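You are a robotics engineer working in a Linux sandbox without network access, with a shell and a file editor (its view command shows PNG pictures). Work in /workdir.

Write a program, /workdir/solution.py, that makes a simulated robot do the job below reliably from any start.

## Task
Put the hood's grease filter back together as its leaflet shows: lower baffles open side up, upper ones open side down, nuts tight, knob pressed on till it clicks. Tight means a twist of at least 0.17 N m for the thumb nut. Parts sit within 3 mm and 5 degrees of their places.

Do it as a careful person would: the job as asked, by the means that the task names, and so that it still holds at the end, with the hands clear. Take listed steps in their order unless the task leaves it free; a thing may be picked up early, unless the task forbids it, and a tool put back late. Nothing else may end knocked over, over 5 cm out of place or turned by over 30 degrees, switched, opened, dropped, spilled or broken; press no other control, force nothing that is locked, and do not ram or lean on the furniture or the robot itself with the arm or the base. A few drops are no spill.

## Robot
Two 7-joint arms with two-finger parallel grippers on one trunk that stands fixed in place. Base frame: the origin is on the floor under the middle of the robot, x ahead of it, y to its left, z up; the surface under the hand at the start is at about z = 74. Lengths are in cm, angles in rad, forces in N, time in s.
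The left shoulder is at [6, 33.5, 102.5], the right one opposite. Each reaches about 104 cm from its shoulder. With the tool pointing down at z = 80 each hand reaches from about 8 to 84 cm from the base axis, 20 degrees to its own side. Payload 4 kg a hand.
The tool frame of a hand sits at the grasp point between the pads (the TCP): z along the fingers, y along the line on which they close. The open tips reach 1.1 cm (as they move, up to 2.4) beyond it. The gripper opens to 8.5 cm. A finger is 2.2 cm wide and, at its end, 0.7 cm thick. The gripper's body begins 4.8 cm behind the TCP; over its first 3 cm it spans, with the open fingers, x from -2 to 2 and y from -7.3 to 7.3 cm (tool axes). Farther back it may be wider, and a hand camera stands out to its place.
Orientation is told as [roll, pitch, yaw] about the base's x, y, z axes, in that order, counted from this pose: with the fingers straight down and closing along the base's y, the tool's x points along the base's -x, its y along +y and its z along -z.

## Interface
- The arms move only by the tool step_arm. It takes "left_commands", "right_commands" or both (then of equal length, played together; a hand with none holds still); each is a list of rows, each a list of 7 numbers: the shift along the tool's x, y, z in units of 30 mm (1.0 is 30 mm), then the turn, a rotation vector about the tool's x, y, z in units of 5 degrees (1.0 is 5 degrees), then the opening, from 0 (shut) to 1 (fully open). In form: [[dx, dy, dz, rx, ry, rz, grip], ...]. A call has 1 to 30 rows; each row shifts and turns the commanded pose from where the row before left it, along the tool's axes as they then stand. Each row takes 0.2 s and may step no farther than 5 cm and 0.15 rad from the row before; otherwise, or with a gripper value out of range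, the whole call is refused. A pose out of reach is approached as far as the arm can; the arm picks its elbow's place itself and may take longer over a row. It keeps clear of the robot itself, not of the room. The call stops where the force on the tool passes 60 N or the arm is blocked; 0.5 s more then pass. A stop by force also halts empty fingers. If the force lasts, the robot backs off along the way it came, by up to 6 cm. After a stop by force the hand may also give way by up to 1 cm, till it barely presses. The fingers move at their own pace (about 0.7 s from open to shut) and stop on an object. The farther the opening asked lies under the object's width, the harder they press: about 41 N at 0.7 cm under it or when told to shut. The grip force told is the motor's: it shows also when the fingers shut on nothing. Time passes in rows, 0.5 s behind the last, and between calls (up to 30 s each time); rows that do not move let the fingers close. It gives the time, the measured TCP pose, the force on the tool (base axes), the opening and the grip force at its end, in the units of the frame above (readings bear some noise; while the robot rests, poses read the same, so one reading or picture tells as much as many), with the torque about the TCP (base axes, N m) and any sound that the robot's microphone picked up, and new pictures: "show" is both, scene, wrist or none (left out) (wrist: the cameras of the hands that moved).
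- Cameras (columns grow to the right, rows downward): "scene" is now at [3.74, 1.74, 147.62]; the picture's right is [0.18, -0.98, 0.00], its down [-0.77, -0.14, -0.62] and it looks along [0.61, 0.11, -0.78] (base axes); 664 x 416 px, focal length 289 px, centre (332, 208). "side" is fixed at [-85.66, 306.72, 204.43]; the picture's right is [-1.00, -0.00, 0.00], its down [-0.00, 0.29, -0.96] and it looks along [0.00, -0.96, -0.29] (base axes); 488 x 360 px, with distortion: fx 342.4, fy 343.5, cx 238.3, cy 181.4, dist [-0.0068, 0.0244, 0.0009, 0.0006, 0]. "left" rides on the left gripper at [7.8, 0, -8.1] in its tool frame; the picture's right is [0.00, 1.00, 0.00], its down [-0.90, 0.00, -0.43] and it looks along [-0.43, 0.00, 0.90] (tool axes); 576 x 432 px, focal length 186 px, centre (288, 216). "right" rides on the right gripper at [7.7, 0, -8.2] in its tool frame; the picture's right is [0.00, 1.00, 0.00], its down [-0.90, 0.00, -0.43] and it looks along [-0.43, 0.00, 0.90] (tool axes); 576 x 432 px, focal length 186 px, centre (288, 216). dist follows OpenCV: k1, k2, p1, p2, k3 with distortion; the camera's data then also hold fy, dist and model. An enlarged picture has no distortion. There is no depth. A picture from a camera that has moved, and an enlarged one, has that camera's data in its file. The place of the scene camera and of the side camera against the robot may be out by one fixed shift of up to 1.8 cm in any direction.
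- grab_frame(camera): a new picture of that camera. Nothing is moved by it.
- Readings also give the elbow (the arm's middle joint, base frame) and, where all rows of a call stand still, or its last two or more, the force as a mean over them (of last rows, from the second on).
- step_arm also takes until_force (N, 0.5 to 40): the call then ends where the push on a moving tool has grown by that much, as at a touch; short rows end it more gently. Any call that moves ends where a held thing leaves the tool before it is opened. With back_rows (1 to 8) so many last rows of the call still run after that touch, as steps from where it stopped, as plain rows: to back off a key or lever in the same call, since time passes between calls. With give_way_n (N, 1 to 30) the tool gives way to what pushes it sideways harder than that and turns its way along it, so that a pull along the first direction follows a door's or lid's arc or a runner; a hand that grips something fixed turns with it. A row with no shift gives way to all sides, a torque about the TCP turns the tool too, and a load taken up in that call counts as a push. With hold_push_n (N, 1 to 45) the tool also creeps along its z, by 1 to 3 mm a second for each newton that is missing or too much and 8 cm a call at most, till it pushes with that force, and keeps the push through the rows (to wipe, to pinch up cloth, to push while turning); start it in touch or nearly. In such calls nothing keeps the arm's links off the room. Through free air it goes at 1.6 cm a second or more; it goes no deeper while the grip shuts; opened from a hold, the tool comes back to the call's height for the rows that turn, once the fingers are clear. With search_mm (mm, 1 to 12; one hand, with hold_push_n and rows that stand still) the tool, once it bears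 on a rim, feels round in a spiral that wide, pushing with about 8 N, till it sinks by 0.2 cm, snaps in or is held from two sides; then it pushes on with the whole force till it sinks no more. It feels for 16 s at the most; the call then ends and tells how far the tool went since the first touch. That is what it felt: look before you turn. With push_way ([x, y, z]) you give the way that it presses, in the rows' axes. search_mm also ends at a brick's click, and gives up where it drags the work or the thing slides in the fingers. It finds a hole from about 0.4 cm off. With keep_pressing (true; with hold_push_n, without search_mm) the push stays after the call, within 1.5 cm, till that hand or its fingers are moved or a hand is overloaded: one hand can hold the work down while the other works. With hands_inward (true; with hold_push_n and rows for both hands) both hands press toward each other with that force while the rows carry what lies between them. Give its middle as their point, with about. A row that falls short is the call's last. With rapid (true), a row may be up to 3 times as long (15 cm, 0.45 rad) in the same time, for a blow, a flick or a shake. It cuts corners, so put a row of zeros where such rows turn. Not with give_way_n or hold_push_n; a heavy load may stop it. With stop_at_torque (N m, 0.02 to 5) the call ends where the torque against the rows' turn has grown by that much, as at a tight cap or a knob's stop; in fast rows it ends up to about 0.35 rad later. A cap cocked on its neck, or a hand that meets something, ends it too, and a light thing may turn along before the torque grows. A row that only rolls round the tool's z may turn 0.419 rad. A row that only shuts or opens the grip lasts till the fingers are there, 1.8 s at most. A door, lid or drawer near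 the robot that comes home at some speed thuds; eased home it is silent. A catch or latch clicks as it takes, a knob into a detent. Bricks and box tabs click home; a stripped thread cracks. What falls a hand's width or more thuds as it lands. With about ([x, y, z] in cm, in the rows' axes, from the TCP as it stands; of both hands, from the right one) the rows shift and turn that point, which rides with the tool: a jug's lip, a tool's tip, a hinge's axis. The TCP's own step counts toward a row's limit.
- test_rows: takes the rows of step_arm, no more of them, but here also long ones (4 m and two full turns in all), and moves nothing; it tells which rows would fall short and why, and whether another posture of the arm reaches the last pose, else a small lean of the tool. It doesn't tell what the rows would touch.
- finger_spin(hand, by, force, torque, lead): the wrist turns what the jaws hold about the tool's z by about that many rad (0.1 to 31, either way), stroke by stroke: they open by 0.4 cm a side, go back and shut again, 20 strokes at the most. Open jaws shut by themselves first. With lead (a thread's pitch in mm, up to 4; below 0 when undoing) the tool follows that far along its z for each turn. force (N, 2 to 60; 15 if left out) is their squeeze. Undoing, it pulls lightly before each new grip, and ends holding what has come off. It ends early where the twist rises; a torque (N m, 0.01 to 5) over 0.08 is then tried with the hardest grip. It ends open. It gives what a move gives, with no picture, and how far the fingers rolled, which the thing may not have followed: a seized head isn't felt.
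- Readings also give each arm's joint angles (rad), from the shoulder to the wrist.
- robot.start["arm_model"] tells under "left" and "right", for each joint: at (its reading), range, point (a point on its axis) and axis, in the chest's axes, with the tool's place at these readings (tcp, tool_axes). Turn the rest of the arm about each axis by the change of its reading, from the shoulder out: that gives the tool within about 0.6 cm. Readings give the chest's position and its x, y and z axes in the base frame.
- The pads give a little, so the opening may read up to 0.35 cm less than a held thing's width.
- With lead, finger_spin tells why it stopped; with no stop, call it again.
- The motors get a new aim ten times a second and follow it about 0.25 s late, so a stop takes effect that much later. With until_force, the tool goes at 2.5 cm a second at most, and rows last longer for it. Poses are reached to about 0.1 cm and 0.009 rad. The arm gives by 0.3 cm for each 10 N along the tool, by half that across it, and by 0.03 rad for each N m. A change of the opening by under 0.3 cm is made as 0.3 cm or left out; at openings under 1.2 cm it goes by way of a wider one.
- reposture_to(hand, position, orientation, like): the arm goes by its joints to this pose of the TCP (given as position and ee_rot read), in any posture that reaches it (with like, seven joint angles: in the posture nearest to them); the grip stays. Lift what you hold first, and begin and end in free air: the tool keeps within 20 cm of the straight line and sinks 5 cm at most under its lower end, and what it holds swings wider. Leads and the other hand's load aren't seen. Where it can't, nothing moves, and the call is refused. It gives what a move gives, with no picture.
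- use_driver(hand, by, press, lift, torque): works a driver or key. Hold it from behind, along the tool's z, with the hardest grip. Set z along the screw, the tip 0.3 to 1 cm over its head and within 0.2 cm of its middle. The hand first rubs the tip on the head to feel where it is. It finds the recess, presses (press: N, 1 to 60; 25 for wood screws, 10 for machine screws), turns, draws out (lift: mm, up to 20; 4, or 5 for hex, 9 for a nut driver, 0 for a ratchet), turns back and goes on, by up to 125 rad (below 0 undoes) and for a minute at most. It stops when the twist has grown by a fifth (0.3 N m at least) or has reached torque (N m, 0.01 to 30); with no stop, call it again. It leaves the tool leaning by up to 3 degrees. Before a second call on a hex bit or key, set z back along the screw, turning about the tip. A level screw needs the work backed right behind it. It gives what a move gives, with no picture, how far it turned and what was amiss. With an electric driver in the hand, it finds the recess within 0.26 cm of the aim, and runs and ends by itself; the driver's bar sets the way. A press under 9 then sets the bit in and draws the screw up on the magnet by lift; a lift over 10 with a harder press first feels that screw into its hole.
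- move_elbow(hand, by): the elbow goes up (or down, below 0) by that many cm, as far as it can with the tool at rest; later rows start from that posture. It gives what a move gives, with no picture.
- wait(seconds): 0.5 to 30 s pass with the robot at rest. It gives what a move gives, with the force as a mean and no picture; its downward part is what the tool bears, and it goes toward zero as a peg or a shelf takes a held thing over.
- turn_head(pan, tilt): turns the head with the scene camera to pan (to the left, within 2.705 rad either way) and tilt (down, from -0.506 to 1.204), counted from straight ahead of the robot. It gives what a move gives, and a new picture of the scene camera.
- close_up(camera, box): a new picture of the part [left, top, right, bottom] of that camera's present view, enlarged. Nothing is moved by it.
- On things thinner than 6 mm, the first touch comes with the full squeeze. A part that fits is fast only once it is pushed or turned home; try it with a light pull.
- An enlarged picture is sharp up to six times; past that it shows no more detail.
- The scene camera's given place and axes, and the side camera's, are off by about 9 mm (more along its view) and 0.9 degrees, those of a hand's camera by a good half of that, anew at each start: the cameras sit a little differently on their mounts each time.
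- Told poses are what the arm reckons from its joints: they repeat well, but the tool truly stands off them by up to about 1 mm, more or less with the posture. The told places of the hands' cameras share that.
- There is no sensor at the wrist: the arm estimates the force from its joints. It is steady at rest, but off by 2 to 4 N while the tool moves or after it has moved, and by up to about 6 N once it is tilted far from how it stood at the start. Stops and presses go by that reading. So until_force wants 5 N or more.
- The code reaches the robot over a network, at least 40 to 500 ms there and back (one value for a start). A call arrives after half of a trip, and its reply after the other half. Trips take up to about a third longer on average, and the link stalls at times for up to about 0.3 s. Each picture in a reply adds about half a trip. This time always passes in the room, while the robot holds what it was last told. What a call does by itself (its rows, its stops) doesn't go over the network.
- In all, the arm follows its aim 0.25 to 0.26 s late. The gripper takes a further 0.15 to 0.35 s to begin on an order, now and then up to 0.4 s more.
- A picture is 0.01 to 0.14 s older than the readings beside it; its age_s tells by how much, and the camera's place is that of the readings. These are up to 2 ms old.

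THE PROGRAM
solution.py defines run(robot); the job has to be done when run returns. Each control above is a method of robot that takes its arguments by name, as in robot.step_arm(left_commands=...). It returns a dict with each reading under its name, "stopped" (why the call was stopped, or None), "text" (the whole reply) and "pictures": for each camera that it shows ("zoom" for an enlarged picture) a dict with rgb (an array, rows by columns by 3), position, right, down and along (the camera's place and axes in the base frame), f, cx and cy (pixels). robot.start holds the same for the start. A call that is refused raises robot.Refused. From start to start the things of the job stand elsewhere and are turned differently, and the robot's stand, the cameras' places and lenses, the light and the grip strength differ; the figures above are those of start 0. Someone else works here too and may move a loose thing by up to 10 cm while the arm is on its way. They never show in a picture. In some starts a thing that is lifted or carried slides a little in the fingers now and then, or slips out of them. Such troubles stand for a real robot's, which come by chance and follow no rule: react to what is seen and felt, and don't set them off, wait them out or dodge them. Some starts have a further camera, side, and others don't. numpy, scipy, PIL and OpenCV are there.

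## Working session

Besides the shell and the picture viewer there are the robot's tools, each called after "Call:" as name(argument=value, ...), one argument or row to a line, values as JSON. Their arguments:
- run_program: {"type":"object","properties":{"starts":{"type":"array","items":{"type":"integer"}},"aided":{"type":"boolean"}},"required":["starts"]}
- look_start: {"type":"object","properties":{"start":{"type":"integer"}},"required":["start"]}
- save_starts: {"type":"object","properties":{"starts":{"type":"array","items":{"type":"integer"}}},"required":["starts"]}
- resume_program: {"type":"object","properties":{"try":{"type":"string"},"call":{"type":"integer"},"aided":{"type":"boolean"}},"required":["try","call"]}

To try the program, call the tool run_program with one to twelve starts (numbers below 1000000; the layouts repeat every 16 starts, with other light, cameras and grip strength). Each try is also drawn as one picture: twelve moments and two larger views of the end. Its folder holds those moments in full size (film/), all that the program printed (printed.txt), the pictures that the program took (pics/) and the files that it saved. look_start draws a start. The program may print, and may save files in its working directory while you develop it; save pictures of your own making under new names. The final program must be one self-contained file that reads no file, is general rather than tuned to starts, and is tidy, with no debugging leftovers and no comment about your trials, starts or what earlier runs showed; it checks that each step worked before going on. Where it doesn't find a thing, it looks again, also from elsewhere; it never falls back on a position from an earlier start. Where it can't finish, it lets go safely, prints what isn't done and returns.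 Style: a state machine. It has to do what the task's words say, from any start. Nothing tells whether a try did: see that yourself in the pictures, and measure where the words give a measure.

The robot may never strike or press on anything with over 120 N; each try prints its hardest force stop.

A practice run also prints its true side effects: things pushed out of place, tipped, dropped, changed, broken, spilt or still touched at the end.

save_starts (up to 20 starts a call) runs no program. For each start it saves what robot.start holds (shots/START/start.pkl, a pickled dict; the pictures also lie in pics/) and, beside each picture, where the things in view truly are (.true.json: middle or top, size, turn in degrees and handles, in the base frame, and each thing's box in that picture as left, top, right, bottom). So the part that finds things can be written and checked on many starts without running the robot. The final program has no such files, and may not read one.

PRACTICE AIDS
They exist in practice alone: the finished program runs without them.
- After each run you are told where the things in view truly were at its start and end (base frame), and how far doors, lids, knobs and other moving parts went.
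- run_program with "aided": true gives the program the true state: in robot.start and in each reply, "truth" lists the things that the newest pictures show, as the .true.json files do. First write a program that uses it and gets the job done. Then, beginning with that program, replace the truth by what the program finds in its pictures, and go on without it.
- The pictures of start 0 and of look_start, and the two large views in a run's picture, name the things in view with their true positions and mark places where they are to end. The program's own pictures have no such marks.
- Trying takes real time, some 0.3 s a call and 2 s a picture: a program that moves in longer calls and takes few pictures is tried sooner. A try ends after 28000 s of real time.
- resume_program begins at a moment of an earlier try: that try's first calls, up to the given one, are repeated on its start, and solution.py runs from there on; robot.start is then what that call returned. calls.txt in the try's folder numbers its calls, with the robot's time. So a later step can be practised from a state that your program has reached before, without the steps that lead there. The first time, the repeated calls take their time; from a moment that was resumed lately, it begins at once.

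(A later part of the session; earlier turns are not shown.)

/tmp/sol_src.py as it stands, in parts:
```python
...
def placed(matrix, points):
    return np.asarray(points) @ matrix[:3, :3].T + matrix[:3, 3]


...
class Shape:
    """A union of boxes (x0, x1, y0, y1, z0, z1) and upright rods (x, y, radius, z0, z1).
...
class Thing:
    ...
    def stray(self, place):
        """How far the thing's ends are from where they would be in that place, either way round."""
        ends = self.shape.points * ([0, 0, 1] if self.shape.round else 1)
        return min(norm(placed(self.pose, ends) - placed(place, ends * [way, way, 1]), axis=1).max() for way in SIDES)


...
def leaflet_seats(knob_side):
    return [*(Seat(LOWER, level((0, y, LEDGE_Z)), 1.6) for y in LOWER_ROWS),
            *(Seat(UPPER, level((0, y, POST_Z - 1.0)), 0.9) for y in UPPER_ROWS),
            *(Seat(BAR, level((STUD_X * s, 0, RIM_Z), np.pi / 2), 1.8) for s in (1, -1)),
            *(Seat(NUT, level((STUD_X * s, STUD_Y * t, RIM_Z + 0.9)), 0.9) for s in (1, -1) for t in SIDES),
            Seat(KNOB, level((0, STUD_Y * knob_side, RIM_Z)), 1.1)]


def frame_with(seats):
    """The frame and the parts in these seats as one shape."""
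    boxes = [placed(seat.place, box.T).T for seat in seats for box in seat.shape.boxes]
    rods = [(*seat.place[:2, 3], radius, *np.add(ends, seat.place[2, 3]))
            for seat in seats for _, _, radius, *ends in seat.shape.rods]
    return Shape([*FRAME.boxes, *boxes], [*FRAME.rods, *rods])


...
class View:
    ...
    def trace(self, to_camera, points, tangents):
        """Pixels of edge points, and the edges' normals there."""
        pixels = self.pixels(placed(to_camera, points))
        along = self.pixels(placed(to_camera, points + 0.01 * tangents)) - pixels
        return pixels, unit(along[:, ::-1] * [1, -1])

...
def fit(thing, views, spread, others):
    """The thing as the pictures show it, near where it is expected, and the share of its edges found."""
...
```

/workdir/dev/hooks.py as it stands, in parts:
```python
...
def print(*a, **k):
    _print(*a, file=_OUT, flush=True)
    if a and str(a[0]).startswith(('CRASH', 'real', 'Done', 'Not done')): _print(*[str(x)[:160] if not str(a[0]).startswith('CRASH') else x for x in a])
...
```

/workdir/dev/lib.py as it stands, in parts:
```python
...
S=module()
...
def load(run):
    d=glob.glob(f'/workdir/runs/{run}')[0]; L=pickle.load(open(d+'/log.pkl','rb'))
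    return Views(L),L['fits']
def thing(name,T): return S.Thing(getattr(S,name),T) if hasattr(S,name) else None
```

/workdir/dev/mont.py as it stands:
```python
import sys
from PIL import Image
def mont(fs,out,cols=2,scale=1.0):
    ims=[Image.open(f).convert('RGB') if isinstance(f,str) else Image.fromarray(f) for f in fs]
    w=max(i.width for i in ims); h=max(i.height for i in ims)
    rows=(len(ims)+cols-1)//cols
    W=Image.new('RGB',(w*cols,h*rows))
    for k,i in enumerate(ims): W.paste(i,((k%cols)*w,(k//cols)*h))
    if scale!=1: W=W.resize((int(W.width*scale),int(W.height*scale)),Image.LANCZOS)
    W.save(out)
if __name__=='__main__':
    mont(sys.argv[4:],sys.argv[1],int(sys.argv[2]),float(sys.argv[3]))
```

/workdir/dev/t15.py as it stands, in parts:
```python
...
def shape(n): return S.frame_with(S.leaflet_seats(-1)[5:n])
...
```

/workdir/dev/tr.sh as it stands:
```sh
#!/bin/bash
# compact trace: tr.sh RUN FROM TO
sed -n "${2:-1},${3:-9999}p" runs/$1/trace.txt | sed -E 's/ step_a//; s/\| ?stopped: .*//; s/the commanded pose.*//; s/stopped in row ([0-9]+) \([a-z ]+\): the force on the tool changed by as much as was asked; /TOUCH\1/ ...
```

View /workdir/pics/a.png

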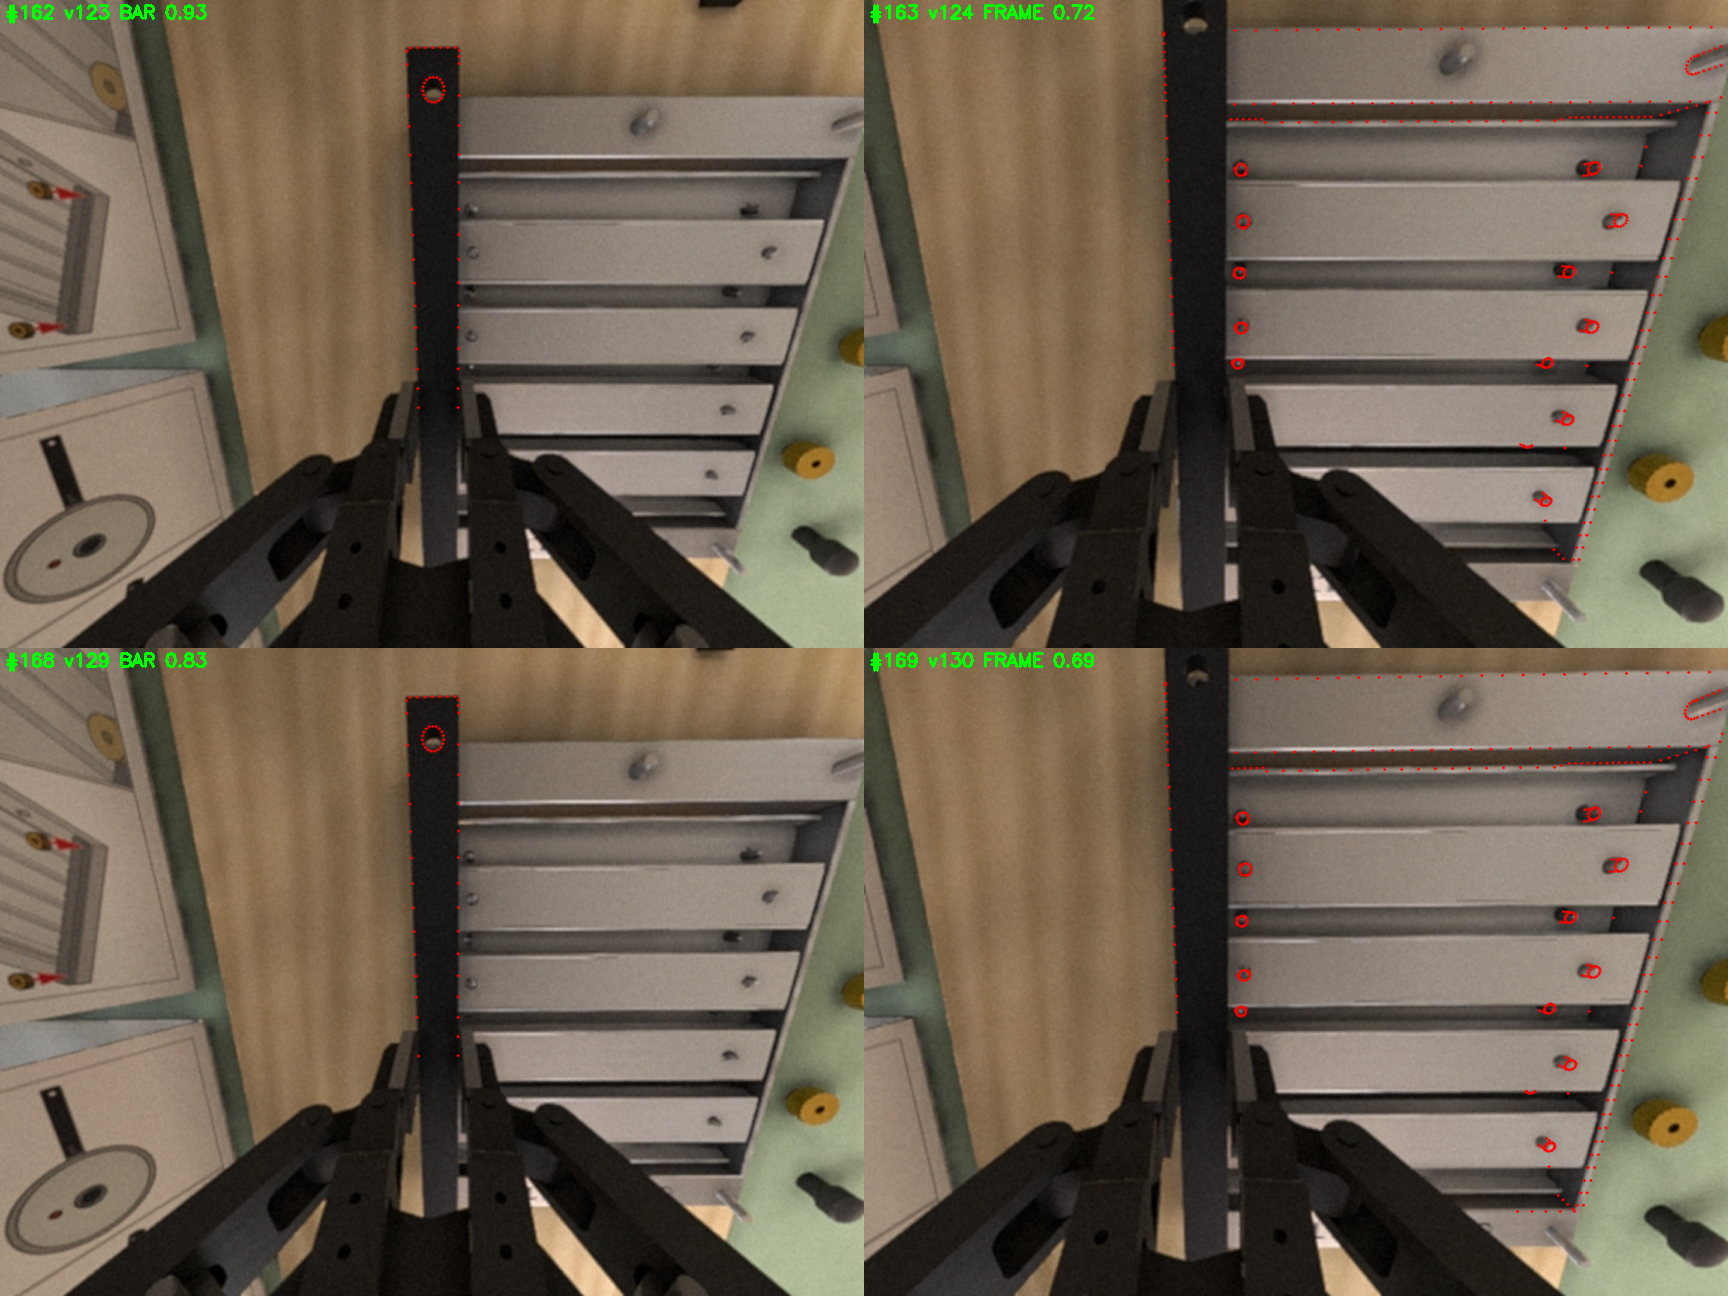

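```bash
cd /workdir; W=190 dev/tr.sh 025_start25 166 197; grep -n "loose" runs/025_start25/trace.txt | head -2 | cut -c1-900; cat dev/lib.py | head -60
```

```text
    fit#41 v26 KNOB q=0.80 at [43.738,6.563,80.508,-0.002,0.002,-0.782] d=[-0.081,0.03,0.008,-0.001,0.001,0]
  [131] t=225.6 l n=28 {'uf': 7} p=[43.78,6.48,77.49] r=[0,0,2.36] F=[-0.3,-0.9,1.0] w=2.26 g=25.2 TOUCH28
  [132] t=227.1 l n=1  p=[43.81,6.48,77.51] r=[0,0,2.362] F=[-0.3,-0.2,-0.3] w=2.85 
  [133] t=228.3 l n=3  p=[43.87,6.5,80.54] r=[0,0,2.362] F=[-0.2,-0.2,0.1] w=2.85 
state choose
state examine
  [134] t=229.3 l n=2  p=[43.81,6.48,84.43] r=[0,0,2.362] F=[1.1,1.0,-0.6] w=2.85 
  [135] t=231.5 l n=5  p=[44.43,3.19,84.71] r=[-0.028,0.07,2.752] F=[-1.2,0.3,-0.9] w=5.03 
  [136] t=233.5 l n=7  p=[45.05,0.02,84.95] r=[0.002,0.148,3.138] F=[0,1.7,2.0] w=5.03 
  [138] t=235.7 l n=7  p=[45.05,-9.98,84.93] r=[0.002,0.148,3.138] F=[-0.1,1.0,0.7] w=5.03 
    fit#42 v27 NUT q=0.36 at [51.472,-5.526,75.132,0,0,0] d=[-0.278,-0.526,-0.068,0,0,0]
    fit#43 v27 NUT q=0.38 at [51.532,-5.598,74.084,0,0,0] d=[-0.218,-0.598,0.084,0,0,0]
    fit#44 v27 NUT q=0.98 at [52.472,-5.574,75.081,0.011,-1.256,0.006] d=[0.336,-0.574,0.058,0.012,-0.256,0]
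    fit#45 v27 UPTURNED_NUT q=0.40 at [51.984,-5.422,75.137,0,0,0] d=[0.234,-0.422,-0.063,0,0,0]
    fit#46 v27 UPTURNED_NUT q=0.40 at [51.994,-5.393,74.0,0,0,0] d=[0.244,-0.393,0,0,0,0]
state judge
state pick_up
grip thumb nut left 2.46 2.47 1.26 [40.5 -5.6 74. ] 0.0
  [140] t=239.9 l n=8  p=[45.82,-8.98,84.77] r=[-0.161,0.162,2.372] F=[0.1,0.7,0] w=3.71 
  [141] t=241.9 l n=7  p=[46.53,-7.89,84.64] r=[-0.307,0.014,1.63] F=[-0.1,1.8,-1.7] w=3.74 
  [142] t=244.1 l n=8  p=[47.46,-6.69,84.37] r=[-0.281,-0.283,0.806] F=[0.7,0.9,0] w=3.74 
  [143] t=246.7 l n=10  p=[48.21,-5.63,80.94] r=[-0.002,-0.473,0.014] F=[0.5,2.7,2.0] w=3.71 
    fit#47 v29 NUT q=0.99 at [52.478,-5.574,75.113,1.848,0.008,-2.53] d=[-0.032,0,0.004,0.003,0.006,0]
  [145] t=248.3 l n=3  p=[49.38,-5.57,78.6] r=[-0.002,-0.473,0.016] F=[0.8,1.4,0.7] w=3.71 
  [146] t=249.6 l n=3 {'uf': 9} p=[50.24,-5.58,77.02] r=[-0.002,-0.473,0.016] F=[0.9,1.1,0.9] w=3.71 
  [147] t=251.0 l n=1  p=[50.2,-5.59,77.0] r=[0,-0.482,0.014] F=[0.9,1.0,0.5] w=2.42 g=24.7 
  [148] t=252.6 l n=5  p=[50.25,-5.55,82.45] r=[0,-0.482,0.014] F=[1.1,0.8,0.1] w=2.42 g=25.0 
  [149] t=254.2 l move_e n=0 {'by': 15} p=[50.18,-5.6,82.43] r=[0,-0.482,0.014] F=[0.3,0.1,-1.1] w=2.42 g=24.7 left hand out of reach,approached as far as the arm can: row 1
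  [150] t=255.7 l n=4  p=[48.07,-5.36,82.9] r=[-0.169,-0.206,0.209] F=[0,0.5,0.1] w=2.42 g=24.2 
  [151] t=257.1 l n=4  p=[46.07,-5.12,83.2] r=[-0.239,0.101,0.365] F=[-1.6,-1.3,-0.2] w=2.42 g=25.1 
  [152] t=258.9 l move_e n=0 {'by': 15} p=[46.07,-5.13,83.18] r=[-0.237,0.099,0.365] F=[-2.7,-0.1,-0.1] w=2.42 g=24.5 left hand out of reach,approached as far as the arm can: row 1
  [153] t=260.4 l n=4  p=[43.98,-4.95,83.29] r=[-0.209,0.414,0.51] F=[-3.1,0.4,0] w=2.42 g=24.9 
85:loose [('lower b', [75.1, 40.9, 75.2]), ('lower b', [75.1, 24.1, 75.2]), ('upper b', [75.0, -22.6, 75.2]), ('lower b', [75.1, 35.2, 75.2]), ('upper b', [75.1, -11.0, 75.2]), ('lower b', [75.1, 29.6, 75.2]), ('upper b', [75.0, -28.5, 75.2]), ('upper b', [75.1, -16.9, 75.2]), ('lower b', [68.9, 50.2, 75.2]), ('clamp b', [61.3, -8.6, 75.2]), ('clamp b', [61.3, 21.5, 75.2]), ('thumb n', [47.5, 18.2, 74.0]), ('thumb n', [46.5, 1.5, 74.0]), ('thumb n', [46.2, 12.2, 74.0]), ('thumb n', [51.8, -5.0, 75.2]), ('knob', [56.0, 5.8, 75.2])]
251:loose [('upper b', [75.0, -22.6, 75.3]), ('lower b', [75.1, 35.2, 75.2]), ('lower b', [75.1, 40.9, 75.2]), ('upper b', [75.0, -28.5, 75.2]), ('upper b', [75.1, -11.0, 75.2]), ('upper b', [75.1, -16.8, 75.2]), ('lower b', [68.9, 50.2, 75.2]), ('lower b', [75.1, 29.8, 75.2]), ('lower b', [75.5, 25.6, 75.2]), ('clamp b', [55.3, 35.3, 75.2]), ('clamp b', [46.3, -16.1, 74.0]), ('thumb n', [41.0, -5.0, 74.0]), ('thumb n', [46.8, 1.5, 74.0]), ('thumb n', [47.5, 18.2, 74.0]), ('thumb n', [46.2, 13.2, 74.0]), ('knob', [43.8, 6.5, 74.0])]
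import sys, glob, pickle, types, os
sys.path.insert(0,'/workdir/dev')
from mont import mont
import numpy as np, cv2
np.set_printoptions(precision=3,suppress=True,linewidth=170)
def source(): return ''.join(open(f).read() for f in sorted(glob.glob('/workdir/src/*.py')))
def module():
    m=types.ModuleType('sol'); sys.modules['sol']=m
    open('/tmp/sol_src.py','w').write(source())
    exec(compile(source(),'/tmp/sol_src.py','exec'),m.__dict__); return m
S=module()
from scipy.spatial.transform import Rotation as Rot
def tool(last,h): return S.pose(last[h+'_position'],Rot.from_euler('xyz',last[h+'_ee_rot']).as_matrix()@np.diag([-1.,1,-1]))
def old(run,fix=np.zeros(6)):
    out=[]
    for e in pickle.load(open(f'/workdir/runs/{run}_start3/log.pkl','rb')):
        h=e['hand']; v=S.View(e['pic'],S.nudge(np.array(fix)),S.Thing(S.gripper_shape(e['last'][h+'_gripper_width']),tool(e['last'],h))); v.e=e; out.append(v)
    return out
def draw(v,things,others=(),k=1.5,cols=((255,0,0),(0,255,255),(255,255,0),(255,0,255))):
    im=cv2.resize(v.rgb,None,fx=k,fy=k,interpolation=cv2.INTER_CUBIC)
    for j,t in enumerate(things):
        oth=[o for o in list(others)+list(things) if o is not t]
        if t is v.gripper: P=t.points()
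        else: P=S.placed(t.pose,v.visible_edges(t,oth)[0])
        for q in v.project(P):
            if abs(q).max()<5000: cv2.circle(im,tuple(np.round(((q+.5)*k-.5)*16).astype(int).tolist()),13,cols[j%len(cols)],-1,cv2.LINE_AA,4)
    return im
def six(T): return np.r_[T[:3,3],S.turn_vector(T)]
class Views:
    def __init__(s,L): s.L=L; s.E=L['views']
    def __len__(s): return len(s.E)
    def __getitem__(s,i):
        e=s.E[i]; T=e['told']
        v=S.View(dict(rgb=cv2.imdecode(e['png'],1),position=T[:3,3],right=T[:3,0],down=T[:3,1],along=T[:3,2],f=e['f'],cx=e['c'][0],cy=e['c'][1]),e['fix'],S.Thing(S.gripper_shape(round(e['width'],1)),e['tool']),e.get('tint')); v.e=e; v.id=i
        return v
def load(run):
    d=glob.glob(f'/workdir/runs/{run}')[0]; L=pickle.load(open(d+'/log.pkl','rb'))
    return Views(L),L['fits']
def thing(name,T): return S.Thing(getattr(S,name),T) if hasattr(S,name) else None
```

```bash
cd /workdir; cat src/c_vision.py
```

```text
# ------------------------------------------------------------------ fitting shapes to pictures

DIRECTIONS = 8
EDGE_CONTRAST = 4.0


class View:
    """A hand camera's picture, with the camera's pose and the gripper that stands in front of it."""

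    def __init__(self, picture, mount_error=np.eye(4), gripper=None, tint=None):
        axes = np.stack([picture[name] for name in ("right", "down", "along")], axis=1)
        self.told = pose(picture["position"], Rotation.from_matrix(axes).as_matrix())
        self.camera = self.told @ mount_error
        self.gripper, self.tint = gripper, tint
        self.focal = picture["f"]
        self.centre = np.array([picture["cx"], picture["cy"]]) - 0.5
        self.rgb = np.asarray(picture["rgb"])
        self.size = np.array(self.rgb.shape[1::-1])
        self.image = cv2.GaussianBlur(16 * np.sqrt(self.rgb.astype(np.float32) + 4), (0, 0), 0.7)

    def pixels(self, points):
        """Pixels of points that are given in the camera's axes."""
        return self.centre + self.focal * points[..., :2] / np.maximum(points[..., 2:], 0.1)

    def project(self, points):
        return self.pixels(placed(inv(self.camera), points))

    def rays(self, pixels):
        return np.insert((pixels - self.centre) / self.focal, 2, 1, axis=-1) @ self.camera[:3, :3].T

    def lookup(self, image, points):
        """The image's values at the pixels of these points."""
        pixels = np.clip(np.rint(self.project(points)), 0, self.size - 1).astype(int)
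        return image[pixels[..., 1], pixels[..., 0]]

    def sees(self, points, things=()):
        pixels = self.project(points)
        seen = ((pixels > 3) & (pixels < self.size - 4)).all(axis=1)
        for thing in (self.gripper, *things):
            inward = inv(thing.pose)
            seen[seen] = ~thing.shape.hides(placed(inward, points[seen]), placed(inward, self.camera[:3, 3]))
        return seen

    def visible_edges(self, thing, others):
        points, tangents = thing.shape.edges(placed(inv(thing.pose), self.camera[:3, 3]))
        seen = self.sees(placed(thing.pose, points), [thing, *others])
        return points[seen], tangents[seen]

    def trace(self, to_camera, points, tangents):
        """Pixels of edge points, and the edges' normals there."""
        pixels = self.pixels(placed(to_camera, points))
        along = self.pixels(placed(to_camera, points + 0.01 * tangents)) - pixels
        return pixels, unit(along[:, ::-1] * [1, -1])

    @cached_property
    def edge_distances(self):
        """For each direction, how far every pixel is from an edge that faces that way."""
        slopes = np.stack([cv2.Sobel(self.image, cv2.CV_32F, *order) for order in ((1, 0), (0, 1))])
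        strongest = (slopes ** 2).sum(axis=0).argmax(axis=2)
        dx, dy = np.take_along_axis(slopes, strongest[None, ..., None], axis=3)[..., 0]
        edges = cv2.Canny(dx.astype(np.int16), dy.astype(np.int16), 5 * EDGE_CONTRAST, 10 * EDGE_CONTRAST,
                          L2gradient=True) > 0
        facing = np.arctan2(dy, dx) * DIRECTIONS / np.pi
        masks = (edges & (abs(wrapped(facing - k, DIRECTIONS)) < 1) for k in range(DIRECTIONS))
        return np.minimum([cv2.distanceTransform(np.uint8(~mask), cv2.DIST_L2, 3) for mask in masks], 1000)

    def misses(self, poses, points, tangents):
        """For each of the poses, how many pixels each edge point is from a like edge of the picture."""
        to_camera = np.float32(inv(self.camera) @ poses).transpose(0, 2, 1)
        spots = np.float32(points) @ to_camera[:, :3, :3] + to_camera[:, 3:, :3]
        ways = np.float32(tangents) @ to_camera[:, :3, :3]
        ways = ways[..., :2] * spots[..., 2:] - spots[..., :2] * ways[..., 2:]
        facing = np.rint(np.arctan2(-ways[..., 0], ways[..., 1]) * (DIRECTIONS / np.pi)).astype(int) % DIRECTIONS
        pixels = np.clip(np.rint(self.pixels(spots)), 0, self.size - 1).astype(int)
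        return self.edge_distances[facing, pixels[..., 1], pixels[..., 0]]

    def nearest_edges(self, pixels, normals, width):
        """Offset and contrast of the likeliest edge along each normal, within about this many pixels."""
        offsets = np.arange(-np.ceil(2.5 * width) - 1, np.ceil(2.5 * width) + 1.1, 0.5)
        across = pixels[:, None] + normals[:, None] * offsets[:, None]
        along = normals[:, None, ::-1] * [1, -1]
        profile = np.mean([cv2.remap(self.image, np.float32(across + k * along), None, cv2.INTER_LINEAR,
                                     borderMode=cv2.BORDER_REPLICATE) for k in range(-2, 3)], axis=0)
        slope = norm(profile[:, 2:] - profile[:, :-2], axis=2)
        before, here, after = slope[:, :-2], slope[:, 1:-1], slope[:, 2:]
        contrast = np.where((here >= before) & (here > after), here, 0)
        peak = offsets[2:-2] + 0.25 * (before - after) / np.minimum(before - 2 * here + after, -1e-6)
        best = (np.sqrt(contrast) * np.exp(-0.5 * (offsets[2:-2] / width) ** 2)).argmax(axis=1)
        rows = np.arange(len(best))
        return np.clip(peak[rows, best], offsets[0], offsets[-1]), contrast[rows, best]

    def scale(self, thing):
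        """Pixels for a cm at the thing."""
        return self.focal / max(placed(inv(self.camera), thing.position)[2], 5.0)


def search(thing, views, spread, others):
    """The pose within about twice the spread (shift and turn in its own axes) that suits the edges best."""
    random = np.random.default_rng(0)
    edges = [(view, *view.visible_edges(thing, others)) for view in views]
    edges = [(view, *random.permutation(np.stack(seen, axis=1))[:250 // len(views)].transpose(1, 0, 2))
             for view, *seen in edges if len(seen[0]) >= 10]
    if not edges:
        return thing.pose
    reach = views[0].scale(thing) * max(spread[:3].max(), spread[3:].max() * thing.shape.radius)
    steps = random.uniform(-2, 2, (4000, 6)) * np.where(np.arange(4000) % 4, 1, 0.3)[:, None]
    for fineness in (0.2, 0.1, 0.05, 0.025, 0.012):
        poses = thing.pose @ nudge(steps * spread)
        misses = np.hstack([view.misses(poses, *seen) for view, *seen in edges]) / max(fineness * reach, 1.2)
        scores = (1 / (1 + misses ** 2)).mean(axis=1) - 0.003 * (steps ** 2)[:, spread > 0].sum(axis=1)
        best = steps[np.argsort(-scores)[:40]]
        steps = np.concatenate([best, np.repeat(best, 25, axis=0) + random.normal(0, fineness, (1000, 6))])
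    return thing.pose @ nudge(best[0] * spread)


def refine(thing, views, others, to_camera, start, spread, widths):
    """Robust least squares: the numbers for which the edges, put by to_camera(numbers, view), lie on the
    pictures' edges. The numbers are expected within the spread of zero. Also gives the share of edges found."""
    edges = [(view, *view.visible_edges(thing, others)) for view in views]
    edges = [entry for entry in edges if len(entry[1]) >= 10]
    numbers, found = np.array(start, float), 0.0
    for width in widths if edges else ():
        slopes, misses, weights, hits = [], [], [], []
        for view, points, tangents in edges:
            grain = max(1.0, 0.04 * view.scale(thing))
            pixels, normals = view.trace(to_camera(numbers, view), points, tangents)
            offsets, contrast = view.nearest_edges(pixels, normals, width * grain)
            moved = [view.pixels(placed(to_camera(numbers + 1e-3 * step, view), points))
                     for step in np.diag(spread)]
            slopes.append(1e3 * ((moved - pixels) * normals).sum(axis=2).T / grain)
            misses.append(offsets / grain)
            weights.append(np.clip(contrast / (2 * EDGE_CONTRAST), 0, 1) ** 2)
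            hits.append((abs(offsets) < 1.2 * grain) & (contrast > EDGE_CONTRAST))
        slopes, misses, weights = map(np.concatenate, (slopes, misses, weights))
        step, astray = np.zeros(len(spread)), numbers / np.maximum(spread, 1e-9)
        for _ in range(4):
            weighted = slopes.T * weights / (1 + ((misses - slopes @ step) / (0.4 * width)) ** 2)
            step = np.linalg.solve(weighted @ slopes + np.eye(len(step)), weighted @ misses - astray)
        numbers, found = numbers + step * spread, np.concatenate(hits).mean()
    return numbers, found


def fit(thing, views, spread, others):
    """The thing as the pictures show it, near where it is expected, and the share of its edges found."""
    spread = np.array(spread, float)
    others = [other for other in others if other is not thing]
    rough = Thing(thing.shape, search(thing, views, spread, others))
    offset = inv(thing.pose) @ rough.pose
    step, found = refine(rough, views, others, lambda numbers, view: inv(view.camera) @ thing.pose @ nudge(numbers),
                         np.r_[offset[:3, 3], turn_vector(offset)], spread, (2, 1.5, 1.2, 1, 1))
    return Thing(thing.shape, thing.pose @ nudge(step)), found


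def calibrate(frame, views, others):
    """The error of the camera's mount and the frame's pose, from views of the frame at several headings."""
    spread = np.r_[[0.5] * 3, [0.01] * 3, 1, 1, 0.05, 0.002, 0.002, 0.03, ([0.03] * 3 + [0.001] * 3) * len(views)]
    start = np.zeros(len(spread))
    for k, view in enumerate(views):
        seen, _ = fit(frame, [view], (0.6, 0.6, 0.4, 0.01, 0.01, 0.015), others)
        view.camera = frame.pose @ inv(seen.pose) @ view.camera
        offset = inv(view.told) @ view.camera
        start[12 + 6 * k:18 + 6 * k] = np.r_[offset[:3, 3], turn_vector(offset)]

    def to_camera(numbers, view):
        posture = numbers[12 + 6 * views.index(view):][:6]
        return inv(view.told @ nudge(numbers[:6] + posture)) @ frame.pose @ nudge(numbers[6:12])

    numbers, found = refine(frame, views, others, to_camera, start, spread, (2, 2, 1.5, 1, 1))
    worst_posture = abs(numbers[12:].reshape(-1, 6)[:, :3]).max()
    return nudge(numbers[:6]), frame.pose @ nudge(numbers[6:12]), found > 0.5 and worst_posture < 0.2
```

```bash
cd /workdir; ls dev; cat dev/build.py; cat dev/hooks.py | head -120
```

```text
base0.py
base1.py
build.py
cal010.pkl
e1.py
ed1.py
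ed2.py
ed3.py
ed4.py
ed5.py
ed6.py
ev.sh
exp1.py
falls.py
flip.py
geo.py
geo_cams.pkl
hooks.py
inject.py
joints.py
lib.py
meas.py
mkresume.py
mont.py
mounts.py
notes.py
res.py
shares.py
show.py
stats.py
stop.py
sub.py
t1.py
t10.py
t11.py
t12.py
t13.py
t14.py
t15.py
t16.py
t2.py
t3.py
t4.py
t5.py
t6.py
t7.py
t8.py
t9.py
tr.sh
truth.py
vis0.py
w1.py
w10.py
w2.py
w3.py
w4.py
w5.py
w6.py
w7.py
w8.py
w9.py
x1.py
x2.py
x3.py
import sys,glob
parts=sorted(glob.glob('/workdir/src/*.py'))
a=sys.argv[1:]
if a and a[0]=='clean': text=''.join(open(f).read() for f in parts)
else:
    text=''.join(open(f).read() for f in parts)+''.join('\n\n'+open(f).read() for f in a)+open('/workdir/dev/hooks.py').read()
compile(text,'solution.py','exec'); open('/workdir/solution.py','w').write(text); print(len(text.split('\n')),'lines')


# ---- development hooks
import pickle as _pickle, time as _time, traceback as _tb
_OUT = open('trace.txt', 'w'); _print = print
def print(*a, **k):
    _print(*a, file=_OUT, flush=True)
    if a and str(a[0]).startswith(('CRASH', 'real', 'Done', 'Not done')): _print(*[str(x)[:160] if not str(a[0]).startswith('CRASH') else x for x in a])
_LOG = dict(views=[], fits=[], notes=[])
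def _name(shape):
    return next((k for k, v in globals().items() if v is shape), 'FRAME' if abs(shape.half_width - 12.77) < .1 else '?')
def _six(T): return np.round(np.r_[T[:3, 3], turn_vector(T)], 3).tolist()
_look = Arm.look
def _look2(self, *a, **k):
    v = _look(self, *a, **k); v.id = len(_LOG['views'])
    _LOG['views'].append(dict(png=cv2.imencode('.png', v.rgb)[1], told=v.told, fix=self.mount_error.copy(), f=v.focal, c=v.centre + .5, tool=self.tool,
        width=self.width, hand=self.name, clock=self.reply['clock'], call=_REC.n, truth=_REC.truth, tint=self.wood_tint))
    v.e = _LOG['views'][-1]
    return v
Arm.look = _look2
_fit = fit; _QUIET = []
def fit(thing, views, spread, others, *a, **k):
    view = views[0]
    others = [o for o in others if o is not thing]
    r, q = _fit(thing, views, spread, others, *a, **k)
    _LOG['fits'].append(dict(view=getattr(view, 'id', None), views=[v.id for v in views], camera=view.camera.copy(), shape=_name(thing.shape), prior=thing.pose.copy(), spread=list(spread), others=[(_name(o.shape), o.pose.copy()) for o in others], result=r.pose.copy(), q=q))
    if not _QUIET: print(f"    fit#{len(_LOG['fits'])-1} v{getattr(view,'id',None)} {_name(thing.shape)} q={q:.2f} at {_six(r.pose)} d={_six(inv(thing.pose) @ r.pose)}")
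    return r, q
class _Rec:
    def __init__(s, r):
        s.r = r; s.start = r.start; s.Refused = r.Refused; s.n = 0; s.truth = None
        if 'left' not in s.start.get('pictures', {}):
            s.start = dict(s.start, pictures={h: r.grab_frame(camera=h)['pictures'][h] for h in ('left', 'right')})
    def __getattr__(s, name):
        def call(**k):
            rep = (globals().get('_inject') or (lambda r, name, k: getattr(r, name)(**k)))(s.r, name, k); s.n += 1
            if 'truth' in rep: s.truth = rep['truth']
            if rep.get('clock', 0) > globals().get('_LIMIT', 2400): raise _Abort()
            if name in ('grab_frame', 'close_up'): return rep
            if name == 'test_rows': print(f'  [{s.n}] test', rep['text'][:300].replace('\n', ' | ')); return rep
            h = k.get('hand') or ('left' if 'left_commands' in k else 'right')
            opts = {a: b for a, b in k.items() if not a.endswith('commands') and a != 'hand'}
            extra = [l for l in rep['text'].split('\n') if not l.startswith(('left_', 'right_', 'chest', 'head', 'clock', 'left joints', 'right joints'))]
            print(f"  [{s.n}] t={rep['clock']} {h[0]} {name[:6]} n={len(k.get(h + '_commands', []))} {opts or ''} p={rep[h + '_position']} r={rep[h + '_ee_rot']} F={rep[h + '_contact_force']} w={rep[h + '_gripper_width']} g={rep[h + '_grip_force']} ey={rep[h + '_elbow'][1]} J={np.round(rep[h + '_joint angles'], 1).tolist()}", ' | '.join(extra))
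            return rep
        return call
_init = Job.__init__
def _init2(self, robot):
    global _JOB
    _JOB = self; _init(self, robot)
Job.__init__ = _init2
def _pack(t): return (_name(t.shape), t.pose.copy(), None if _name(t.shape) != '?' else (t.shape.boxes.copy(), t.shape.rods.copy()))
def _near(views, shape, middle):
    truth = [e for e in (views[-1].e['truth'] or []) if e['name'] in NAMES[shape]]
    return min(truth, key=lambda e: norm(e['centre'] - middle), default=None)
_find = Hunt.find
def _find2(self, part):
    _QUIET.append(1); t = _time.process_time(); seen = part; note = dict(part=_pack(part), views=[v.id for v in self.views], ground=[_pack(part)] * 2 + [_pack(g) for g in self.known], q=0)
    _LOG['notes'].append(note)
    try:
        seen = _find(self, part); return seen
    finally:
        _QUIET.pop(); near = _near(self.views, part.shape, seen.middle); note.update(seen=_pack(seen), truth=near)
        print(f"fallen#{len(_LOG['notes'])-1} v{self.views[0].id} {_name(part.shape)} from {part.middle.round(1)} -> {_name(seen.shape) if seen is not part else None} g={self.gain(seen):.0f} mid {seen.middle.round(1)} tilt {np.degrees(tilt_of(seen.pose)):.0f} | truth", near and (near['centre'], near['tilt']), f'cpu {_time.process_time() - t:.0f}')
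Hunt.find = _find2
class _Abort(BaseException): pass
_run = run
def run(robot):
    global _REC
    _REC = _Rec(robot); t = _time.time()
    try: _run(_REC)
    except Exception: print('CRASH', _tb.format_exc())
    except _Abort: print('Not done: aborted by the clock')
    finally:
        _pickle.dump(_LOG, open('log.pkl', 'wb')); print('real time', round(_time.time() - t), 'troubles', _JOB.troubles, 'cpu', round(_time.process_time()))
```

```bash
cd /workdir/dev; cat > y1.py <<'EOF'
from lib import *
import re
def states(run):
    st={}; cur=None
    for l in open(f'/workdir/runs/{run}/trace.txt'):
        if l.startswith('state '): cur=l.split()[1]
        m=re.match(r'\s+fit#(\d+) ',l)
        if m: st[int(m.group(1))]=cur
    return st
SE=S.leaflet_seats(-1)
def setup(f):
    oth=[t for t in (thing(n,T) for n,T in f['others']) if t]
    fr=f['prior']; seats=[s for s in SE if any(o.shape is s.shape and o.stray(fr@s.place)<.3 for o in oth)]
    return oth,seats
def halo(t,g):
    s=t.shape
    return S.Thing(S.Shape([(-s.half_length-g,s.half_length+g,-s.half_width-g,s.half_width+g,0,s.height)]),t.pose)
def refit(V,f,full,held=None,g=0):
    v=V[f['view']]; v.camera=f['camera']; oth,seats=setup(f)
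    sh=S.frame_with([s for s in seats if s.shape in (S.UPPER,S.BAR)] if full else [])
    if g: oth=oth+[halo(held,g)]
    r,q=S.fit(S.Thing(sh,f['prior']),[v],f['spread'],oth)
    return r.pose,q
if __name__=='__main__':
  out=[]
  for run in sys.argv[1:]:
   for d in sorted(glob.glob(f'/workdir/runs/{run}')):
    run=d.split('/')[-1]
    try: V,F=load(run)
    except Exception: continue
    st=states(run)
    for i,f in enumerate(F):
        if st.get(i)=='check_seat' and f['shape']=='FRAME' and st.get(i-1)=='insert' and F[i-1]['shape']=='FRAME':
            j=i-1
            while st.get(j-1)=='insert': j-=1
            fr=[k for k in range(j,i) if F[k]['shape']=='FRAME']
            k=fr[1]; held=thing(F[k-1]['shape'],F[k-1]['result'])
            if held.shape is S.LOWER and i%3: continue
            ref=refit(V,f,True)[0]
            L=held.shape.half_length*.8
            ends=S.placed(S.inv(ref)@held.pose,[[L,0,0],[-L,0,0]])
            row=[]
            for full,g in ((1,0),(1,.25),(1,.5),(0,0),(0,.35)):
                T,q=refit(V,F[k],full,held,g)
                e=S.placed(S.inv(ref)@T,ends)-ends
                row.append((np.linalg.norm(e[:,:2],axis=1).max(),q))
            out.append((run,k,F[k-1]['shape'],round(ends[:,0].mean()),row,len(fr)))
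            print(run,k,F[k-1]['shape'],round(ends[:,0].mean()),' '.join(f'{a:.2f}/{b:.2f}' for a,b in row),len(fr),flush=True)
  pickle.dump(out,open('/tmp/y1_%d.pkl'%os.getpid(),'wb'))
EOF
(timeout 560 python3 y1.py '025*' > /tmp/y1a.txt 2>&1 &) ; timeout 560 python3 y1.py '019*' > /tmp/y1b.txt 2>&1; cat /tmp/y1a.txt /tmp/y1b.txt | python3 -c "
import sys,numpy as np,collections
R=collections.defaultdict(list)
for l in sys.stdin:
    p=l.split()
    if len(p)!=10: print(l); continue
    R[p[2]+(p[3] if p[2]=='BAR' else '')].append([[float(x) for x in c.split('/')] for c in p[4:9]])
np.set_printoptions(precision=3,suppress=True)
for k,v in R.items():
    v=np.array(v); print(k,len(v),'rms',np.sqrt((v[...,0]**2).mean(0)),'max',v[...,0].max(0),'minq',v[...,1].min(0))
"; grep "BAR 9" /tmp/y1a.txt /tmp/y1b.txt | cut -d: -f2
```

```text
UPPER 75 rms [0.05  0.053 0.052 0.077 0.081] max [0.15 0.15 0.15 0.25 0.24] minq [0.6  0.6  0.59 0.6  0.58]
BAR9 19 rms [0.117 0.126 0.12  0.152 0.146] max [0.4  0.4  0.42 0.41 0.43] minq [0.69 0.66 0.68 0.64 0.67]
BAR-9 19 rms [0.108 0.118 0.129 0.13  0.136] max [0.32 0.24 0.26 0.35 0.27] minq [0.65 0.65 0.69 0.63 0.67]
LOWER 35 rms [0.035 0.035 0.039 0.035 0.037] max [0.07 0.06 0.08 0.07 0.08] minq [0.64 0.69 0.67 0.64 0.67]
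025_start17 152 BAR 9 0.07/0.74 0.04/0.75 0.03/0.74 0.08/0.74 0.08/0.79 2
025_start19 174 BAR 9 0.08/0.71 0.04/0.71 0.04/0.70 0.08/0.70 0.05/0.72 2
025_start20 165 BAR 9 0.02/0.79 0.02/0.80 0.02/0.80 0.11/0.81 0.08/0.82 2
025_start24 151 BAR 9 0.10/0.69 0.09/0.72 0.09/0.69 0.30/0.65 0.22/0.70 4
025_start25 326 BAR 9 0.02/0.79 0.03/0.80 0.03/0.80 0.06/0.74 0.05/0.73 2
025_start28 186 BAR 9 0.04/0.76 0.08/0.78 0.08/0.77 0.14/0.79 0.18/0.77 2
025_start31 281 BAR 9 0.01/0.77 0.12/0.79 0.03/0.78 0.04/0.76 0.07/0.79 2
025_start42 315 BAR 9 0.16/0.70 0.13/0.67 0.10/0.68 0.09/0.64 0.03/0.69 2
019_start0 156 BAR 9 0.05/0.80 0.13/0.83 0.14/0.82 0.10/0.85 0.13/0.83 2
019_start10 172 BAR 9 0.04/0.83 0.04/0.80 0.02/0.84 0.05/0.76 0.08/0.77 2
019_start11 122 BAR 9 0.06/0.72 0.15/0.69 0.16/0.70 0.20/0.75 0.19/0.74 2
019_start13 208 BAR 9 0.03/0.86 0.03/0.86 0.01/0.87 0.02/0.83 0.03/0.83 2
019_start15 150 BAR 9 0.04/0.79 0.10/0.78 0.08/0.79 0.16/0.82 0.09/0.80 2
019_start2 136 BAR 9 0.40/0.80 0.40/0.81 0.42/0.81 0.41/0.81 0.43/0.80 4
019_start3 147 BAR 9 0.05/0.76 0.08/0.73 0.07/0.73 0.08/0.76 0.10/0.76 2
019_start4 140 BAR 9 0.09/0.70 0.06/0.68 0.03/0.69 0.10/0.64 0.09/0.67 2
019_start6 128 BAR 9 0.11/0.79 0.13/0.79 0.07/0.80 0.08/0.77 0.10/0.75 2
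019_start7 142 BAR 9 0.12/0.69 0.11/0.66 0.06/0.69 0.05/0.75 0.06/0.74 2
019_start8 169 BAR 9 0.05/0.81 0.03/0.82 0.02/0.82 0.14/0.72 0.12/0.75 2
```

```bash
cd /workdir/dev; cat > y2.py <<'EOF'
from y1 import *
def go(run,ks,refs):
    V,F=load(run)
    for k in ks:
        held=thing(F[k-1]['shape'],F[k-1]['result']); print(run,k,'held',six(held.pose))
        for full,g in ((1,0),(1,.25),(1,.5),(0,0),(0,.35)):
            T,q=refit(V,F[k],full,held,g); e=S.placed(S.inv(T)@held.pose,[[11.6,0,0],[-11.6,0,0]])
            print('   ',full,g,six(T),round(q,2),'holes',e[:,:2].ravel())
    for k in refs: print('ref',k,F[k]['shape'],V[F[k]['view']].e['hand'],six(F[k]['result']),F[k]['q'])
go('025_start28',[161,163,169,186],[155,170,187])
go('025_start24',[151,153,155],[156])
EOF
python3 y2.py; grep -n "FRAME q" ../runs/025_start28/trace.txt | sed -n 36,52p | cut -c1-150; grep -n "grip clamp" ../runs/025_start28/trace.txt
```

```text
025_start28 161 held [69.322  1.637 80.525 -0.006 -0.009 -1.569]
    1 0 [60.448  1.645 75.245 -0.001  0.001  0.007] 0.75 holes [  8.813 -11.677   8.926  11.522]
    1 0.25 [60.447  1.645 75.244 -0.001  0.001  0.007] 0.74 holes [  8.812 -11.678   8.928  11.521]
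    1 0.5 [60.47   1.645 75.255 -0.001  0.001  0.007] 0.75 holes [  8.793 -11.674   8.9    11.525]
    0 0 [60.443  1.636 75.207 -0.002 -0.     0.008] 0.67 holes [  8.812 -11.682   8.947  11.517]
    0 0.35 [60.451  1.633 75.204 -0.003  0.     0.008] 0.68 holes [  8.806 -11.681   8.935  11.519]
025_start28 163 held [69.275  1.684 79.639  0.001 -0.001 -1.56 ]
    1 0 [60.465  1.669 75.22  -0.002 -0.     0.006] 0.72 holes [  8.86  -11.649   8.763  11.55 ]
    1 0.25 [60.501  1.669 75.239 -0.002  0.     0.005] 0.72 holes [  8.834 -11.638   8.711  11.562]
    1 0.5 [60.515  1.67  75.252 -0.001  0.001  0.005] 0.75 holes [  8.817 -11.639   8.698  11.56 ]
    0 0 [60.466  1.63  75.208 -0.001  0.     0.005] 0.71 holes [  8.875 -11.593   8.742  11.607]
    0 0.35 [60.481  1.624 75.213 -0.     0.001  0.003] 0.69 holes [  8.874 -11.571   8.708  11.628]
025_start28 169 held [69.295  1.736 79.592  0.    -0.002 -1.568]
    1 0 [60.424  1.648 75.222 -0.001 -0.001  0.005] 0.69 holes [  8.85  -11.559   8.897  11.641]
    1 0.25 [60.453  1.646 75.237 -0.001  0.     0.006] 0.7 holes [  8.804 -11.571   8.878  11.629]
    1 0.5 [60.467  1.645 75.246 -0.001  0.     0.006] 0.71 holes [  8.794 -11.565   8.858  11.635]
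    0 0 [60.456  1.557 75.217  0.001  0.001  0.   ] 0.68 holes [  8.869 -11.418   8.801  11.782]
    0 0.35 [60.448  1.553 75.209  0.001  0.001 -0.001] 0.67 holes [  8.884 -11.407   8.803  11.793]
025_start28 186 held [69.175  1.761 79.558 -0.001 -0.002  1.573]
    1 0 [60.448  1.709 75.152 -0.002  0.002 -0.002] 0.76 holes [  8.67   11.663   8.77  -11.537]
    1 0.25 [60.403  1.708 75.138 -0.002 -0.    -0.002] 0.78 holes [  8.723  11.662   8.822 -11.537]
    1 0.5 [60.403  1.709 75.139 -0.002  0.    -0.002] 0.77 holes [  8.725  11.66    8.818 -11.54 ]
    0 0 [60.449  1.624 75.153 -0.001  0.001 -0.004] 0.79 holes [  8.649  11.768   8.794 -11.432]
    0 0.35 [60.5    1.608 75.196 -0.     0.001 -0.005] 0.77 holes [  8.583  11.797   8.758 -11.402]
ref 155 FRAME right [60.453  1.695 75.238 -0.003 -0.001 -0.005] 0.8135922330097087
ref 170 FRAME left [60.417  1.692 75.222 -0.001 -0.001  0.   ] 0.7967436974789915
ref 187 FRAME right [60.417  1.725 75.121 -0.003  0.    -0.001] 0.7834691501746216
025_start24 151 held [69.853 -0.853 79.658  0.002  0.001 -1.554]
    1 0 [61.048 -1.032 75.288 -0.001  0.001  0.017] 0.69 holes [  8.799 -11.577   8.805  11.623]
    1 0.25 [61.038 -1.044 75.303 -0.     0.002  0.018] 0.72 holes [  8.794 -11.574   8.824  11.626]
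    1 0.5 [61.04  -1.04  75.308 -0.     0.002  0.018] 0.69 holes [  8.795 -11.576   8.821  11.624]
    0 0 [61.058 -1.156 75.213 -0.001  0.002  0.009] 0.65 holes [  8.882 -11.38    8.698  11.819]
    0 0.35 [61.006 -1.133 75.24   0.002  0.001  0.012] 0.7 holes [  8.898 -11.421   8.788  11.779]
025_start24 153 held [69.884 -0.821 79.676 -0.005 -0.005 -1.554]
    1 0 [61.058 -1.038 75.311  0.     0.002  0.018] 0.68 holes [  8.802 -11.545   8.839  11.654]
    1 0.25 [61.042 -1.038 75.307  0.     0.001  0.018] 0.71 holes [  8.82  -11.545   8.857  11.655]
    1 0.5 [61.018 -1.039 75.299  0.     0.001  0.019] 0.7 holes [  8.846 -11.545   8.884  11.654]
    0 0 [61.066 -1.157 75.194 -0.001  0.001  0.009] 0.63 holes [  8.912 -11.344   8.718  11.854]
    0 0.35 [61.009 -1.119 75.246  0.002  0.001  0.013] 0.67 holes [  8.915 -11.413   8.832  11.786]
025_start24 155 held [69.896 -0.88  79.601 -0.     0.011 -1.553]
    1 0 [60.88  -1.036 75.227  0.001 -0.002  0.011] 0.62 holes [  9.106 -11.535   8.94   11.664]
    1 0.25 [61.012 -1.062 75.289 -0.     0.001  0.018] 0.72 holes [  8.88  -11.579   8.879  11.621]
    1 0.5 [61.011 -1.066 75.293 -0.     0.001  0.018] 0.71 holes [  8.887 -11.571   8.877  11.628]
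    0 0 [60.938 -1.092 75.21  -0.001  0.001  0.018] 0.64 holes [  8.956 -11.553   8.958  11.646]
    0 0.35 [61.112 -1.18  75.155  0.    -0.001  0.009] 0.62 holes [  8.896 -11.375   8.685  11.823]
ref 156 FRAME left [61.024 -1.029 75.33  -0.    -0.     0.019] 0.7098445595854922
523:    fit#146 v106 FRAME q=0.79 at [60.449, 1.623, 75.179, -0.002, -0.001, -0.005] d=[-0.007, 0.028, -0.021, -0.002, -0.001, -0.001]
531:    fit#147 v107 FRAME q=0.82 at [60.479, 1.681, 75.235, -0.003, -0.0, -0.004] d=[0.03, 0.058, 0.035, -0.003, -0.0, 0.001]
553:    fit#153 v113 FRAME q=0.83 at [60.467, 1.721, 75.217, -0.001, -0.0, -0.006] d=[-0.013, 0.04, 0.017, -0.001, -0.0, -0.001]
557:    fit#155 v115 FRAME q=0.81 at [60.453, 1.695, 75.238, -0.003, -0.001, -0.005] d=[-0.013, -0.026, 0.038, -0.003, -0.001, 0.0]
564:    fit#156 v116 FRAME q=0.85 at [60.465, 1.739, 75.215, -0.003, -0.001, -0.006] d=[0.011, 0.044, 0.015, -0.003, -0.001, -0.0]
592:    fit#161 v122 FRAME q=0.75 at [60.448, 1.645, 75.245, -0.001, 0.001, 0.007] d=[-0.016, -0.094, 0.045, -0.001, 0.001, 0.013]
595:    fit#163 v124 FRAME q=0.72 at [60.465, 1.669, 75.22, -0.002, -0.0, 0.006] d=[0.018, 0.024, 0.02, -0.002, -0.0, -0.001]
602:    fit#165 v126 FRAME q=0.73 at [60.462, 1.665, 75.253, -0.002, 0.0, 0.006] d=[-0.003, -0.003, 0.053, -0.002, 0.0, 0.0]
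608:    fit#167 v128 FRAME q=0.72 at [60.443, 1.661, 75.24, -0.002, 0.001, 0.007] d=[-0.019, -0.004, 0.04, -0.002, 0.001, 0.0]
615:    fit#169 v130 FRAME q=0.69 at [60.424, 1.648, 75.222, -0.001, -0.001, 0.005] d=[-0.019, -0.013, 0.022, -0.001, -0.001, -0.002]
637:    fit#170 v131 FRAME q=0.80 at [60.417, 1.692, 75.222, -0.001, -0.001, 0.0] d=[-0.007, 0.044, 0.0, 0.0, -0.0, -0.005]
678:    fit#175 v139 FRAME q=0.92 at [60.487, 1.69, 75.222, -0.001, -0.001, -0.003] d=[0.07, -0.002, 0.0, -0.0, 0.0, -0.003]
738:    fit#184 v152 FRAME q=0.76 at [60.434, 1.721, 75.124, -0.001, 0.001, -0.0] d=[-0.052, 0.032, -0.076, -0.001, 0.001, 0.003]
742:    fit#186 v154 FRAME q=0.77 at [60.451, 1.71, 75.153, -0.002, 0.002, -0.002] d=[0.017, -0.011, -0.047, -0.002, 0.002, -0.002]
750:    fit#187 v155 FRAME q=0.78 at [60.417, 1.725, 75.121, -0.003, 0.0, -0.001] d=[-0.034, 0.015, -0.079, -0.003, 0.0, 0.001]
781:    fit#192 v161 FRAME q=0.73 at [60.45, 1.715, 75.28, -0.001, -0.002, -0.001] d=[0.033, -0.01, 0.08, -0.001, -0.002, 0.0]
785:    fit#194 v163 FRAME q=0.72 at [60.501, 1.698, 75.219, -0.002, 0.001, -0.001] d=[0.051, -0.017, 0.019, -0.002, 0.001, 0.0]
95:grip clamp bar left 0 1.78 0.0 [56.2 31.5 75.2] 0.0
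147:grip clamp bar right 0 1.78 0.0 [ 56.3 -28.4  75.2] 0.0
178:grip clamp bar left 0 1.78 0.0 [53.4 30.3 75.2] 0.0
579:grip clamp bar left 0 1.78 0.0 [69.3  1.7 77.5] 0.0
658:grip clamp bar right 0 1.78 0.0 [69.2  1.7 77.5] 0.0
703:grip clamp bar right 0 1.78 0.0 [ 60.9 -20.5  75.2] 0.0
725:grip clamp bar right 0 1.78 0.0 [69.3  1.7 77.5] 0.0
767:grip clamp bar left 0 1.78 0.0 [51.6  1.7 77.4] 0.0
```

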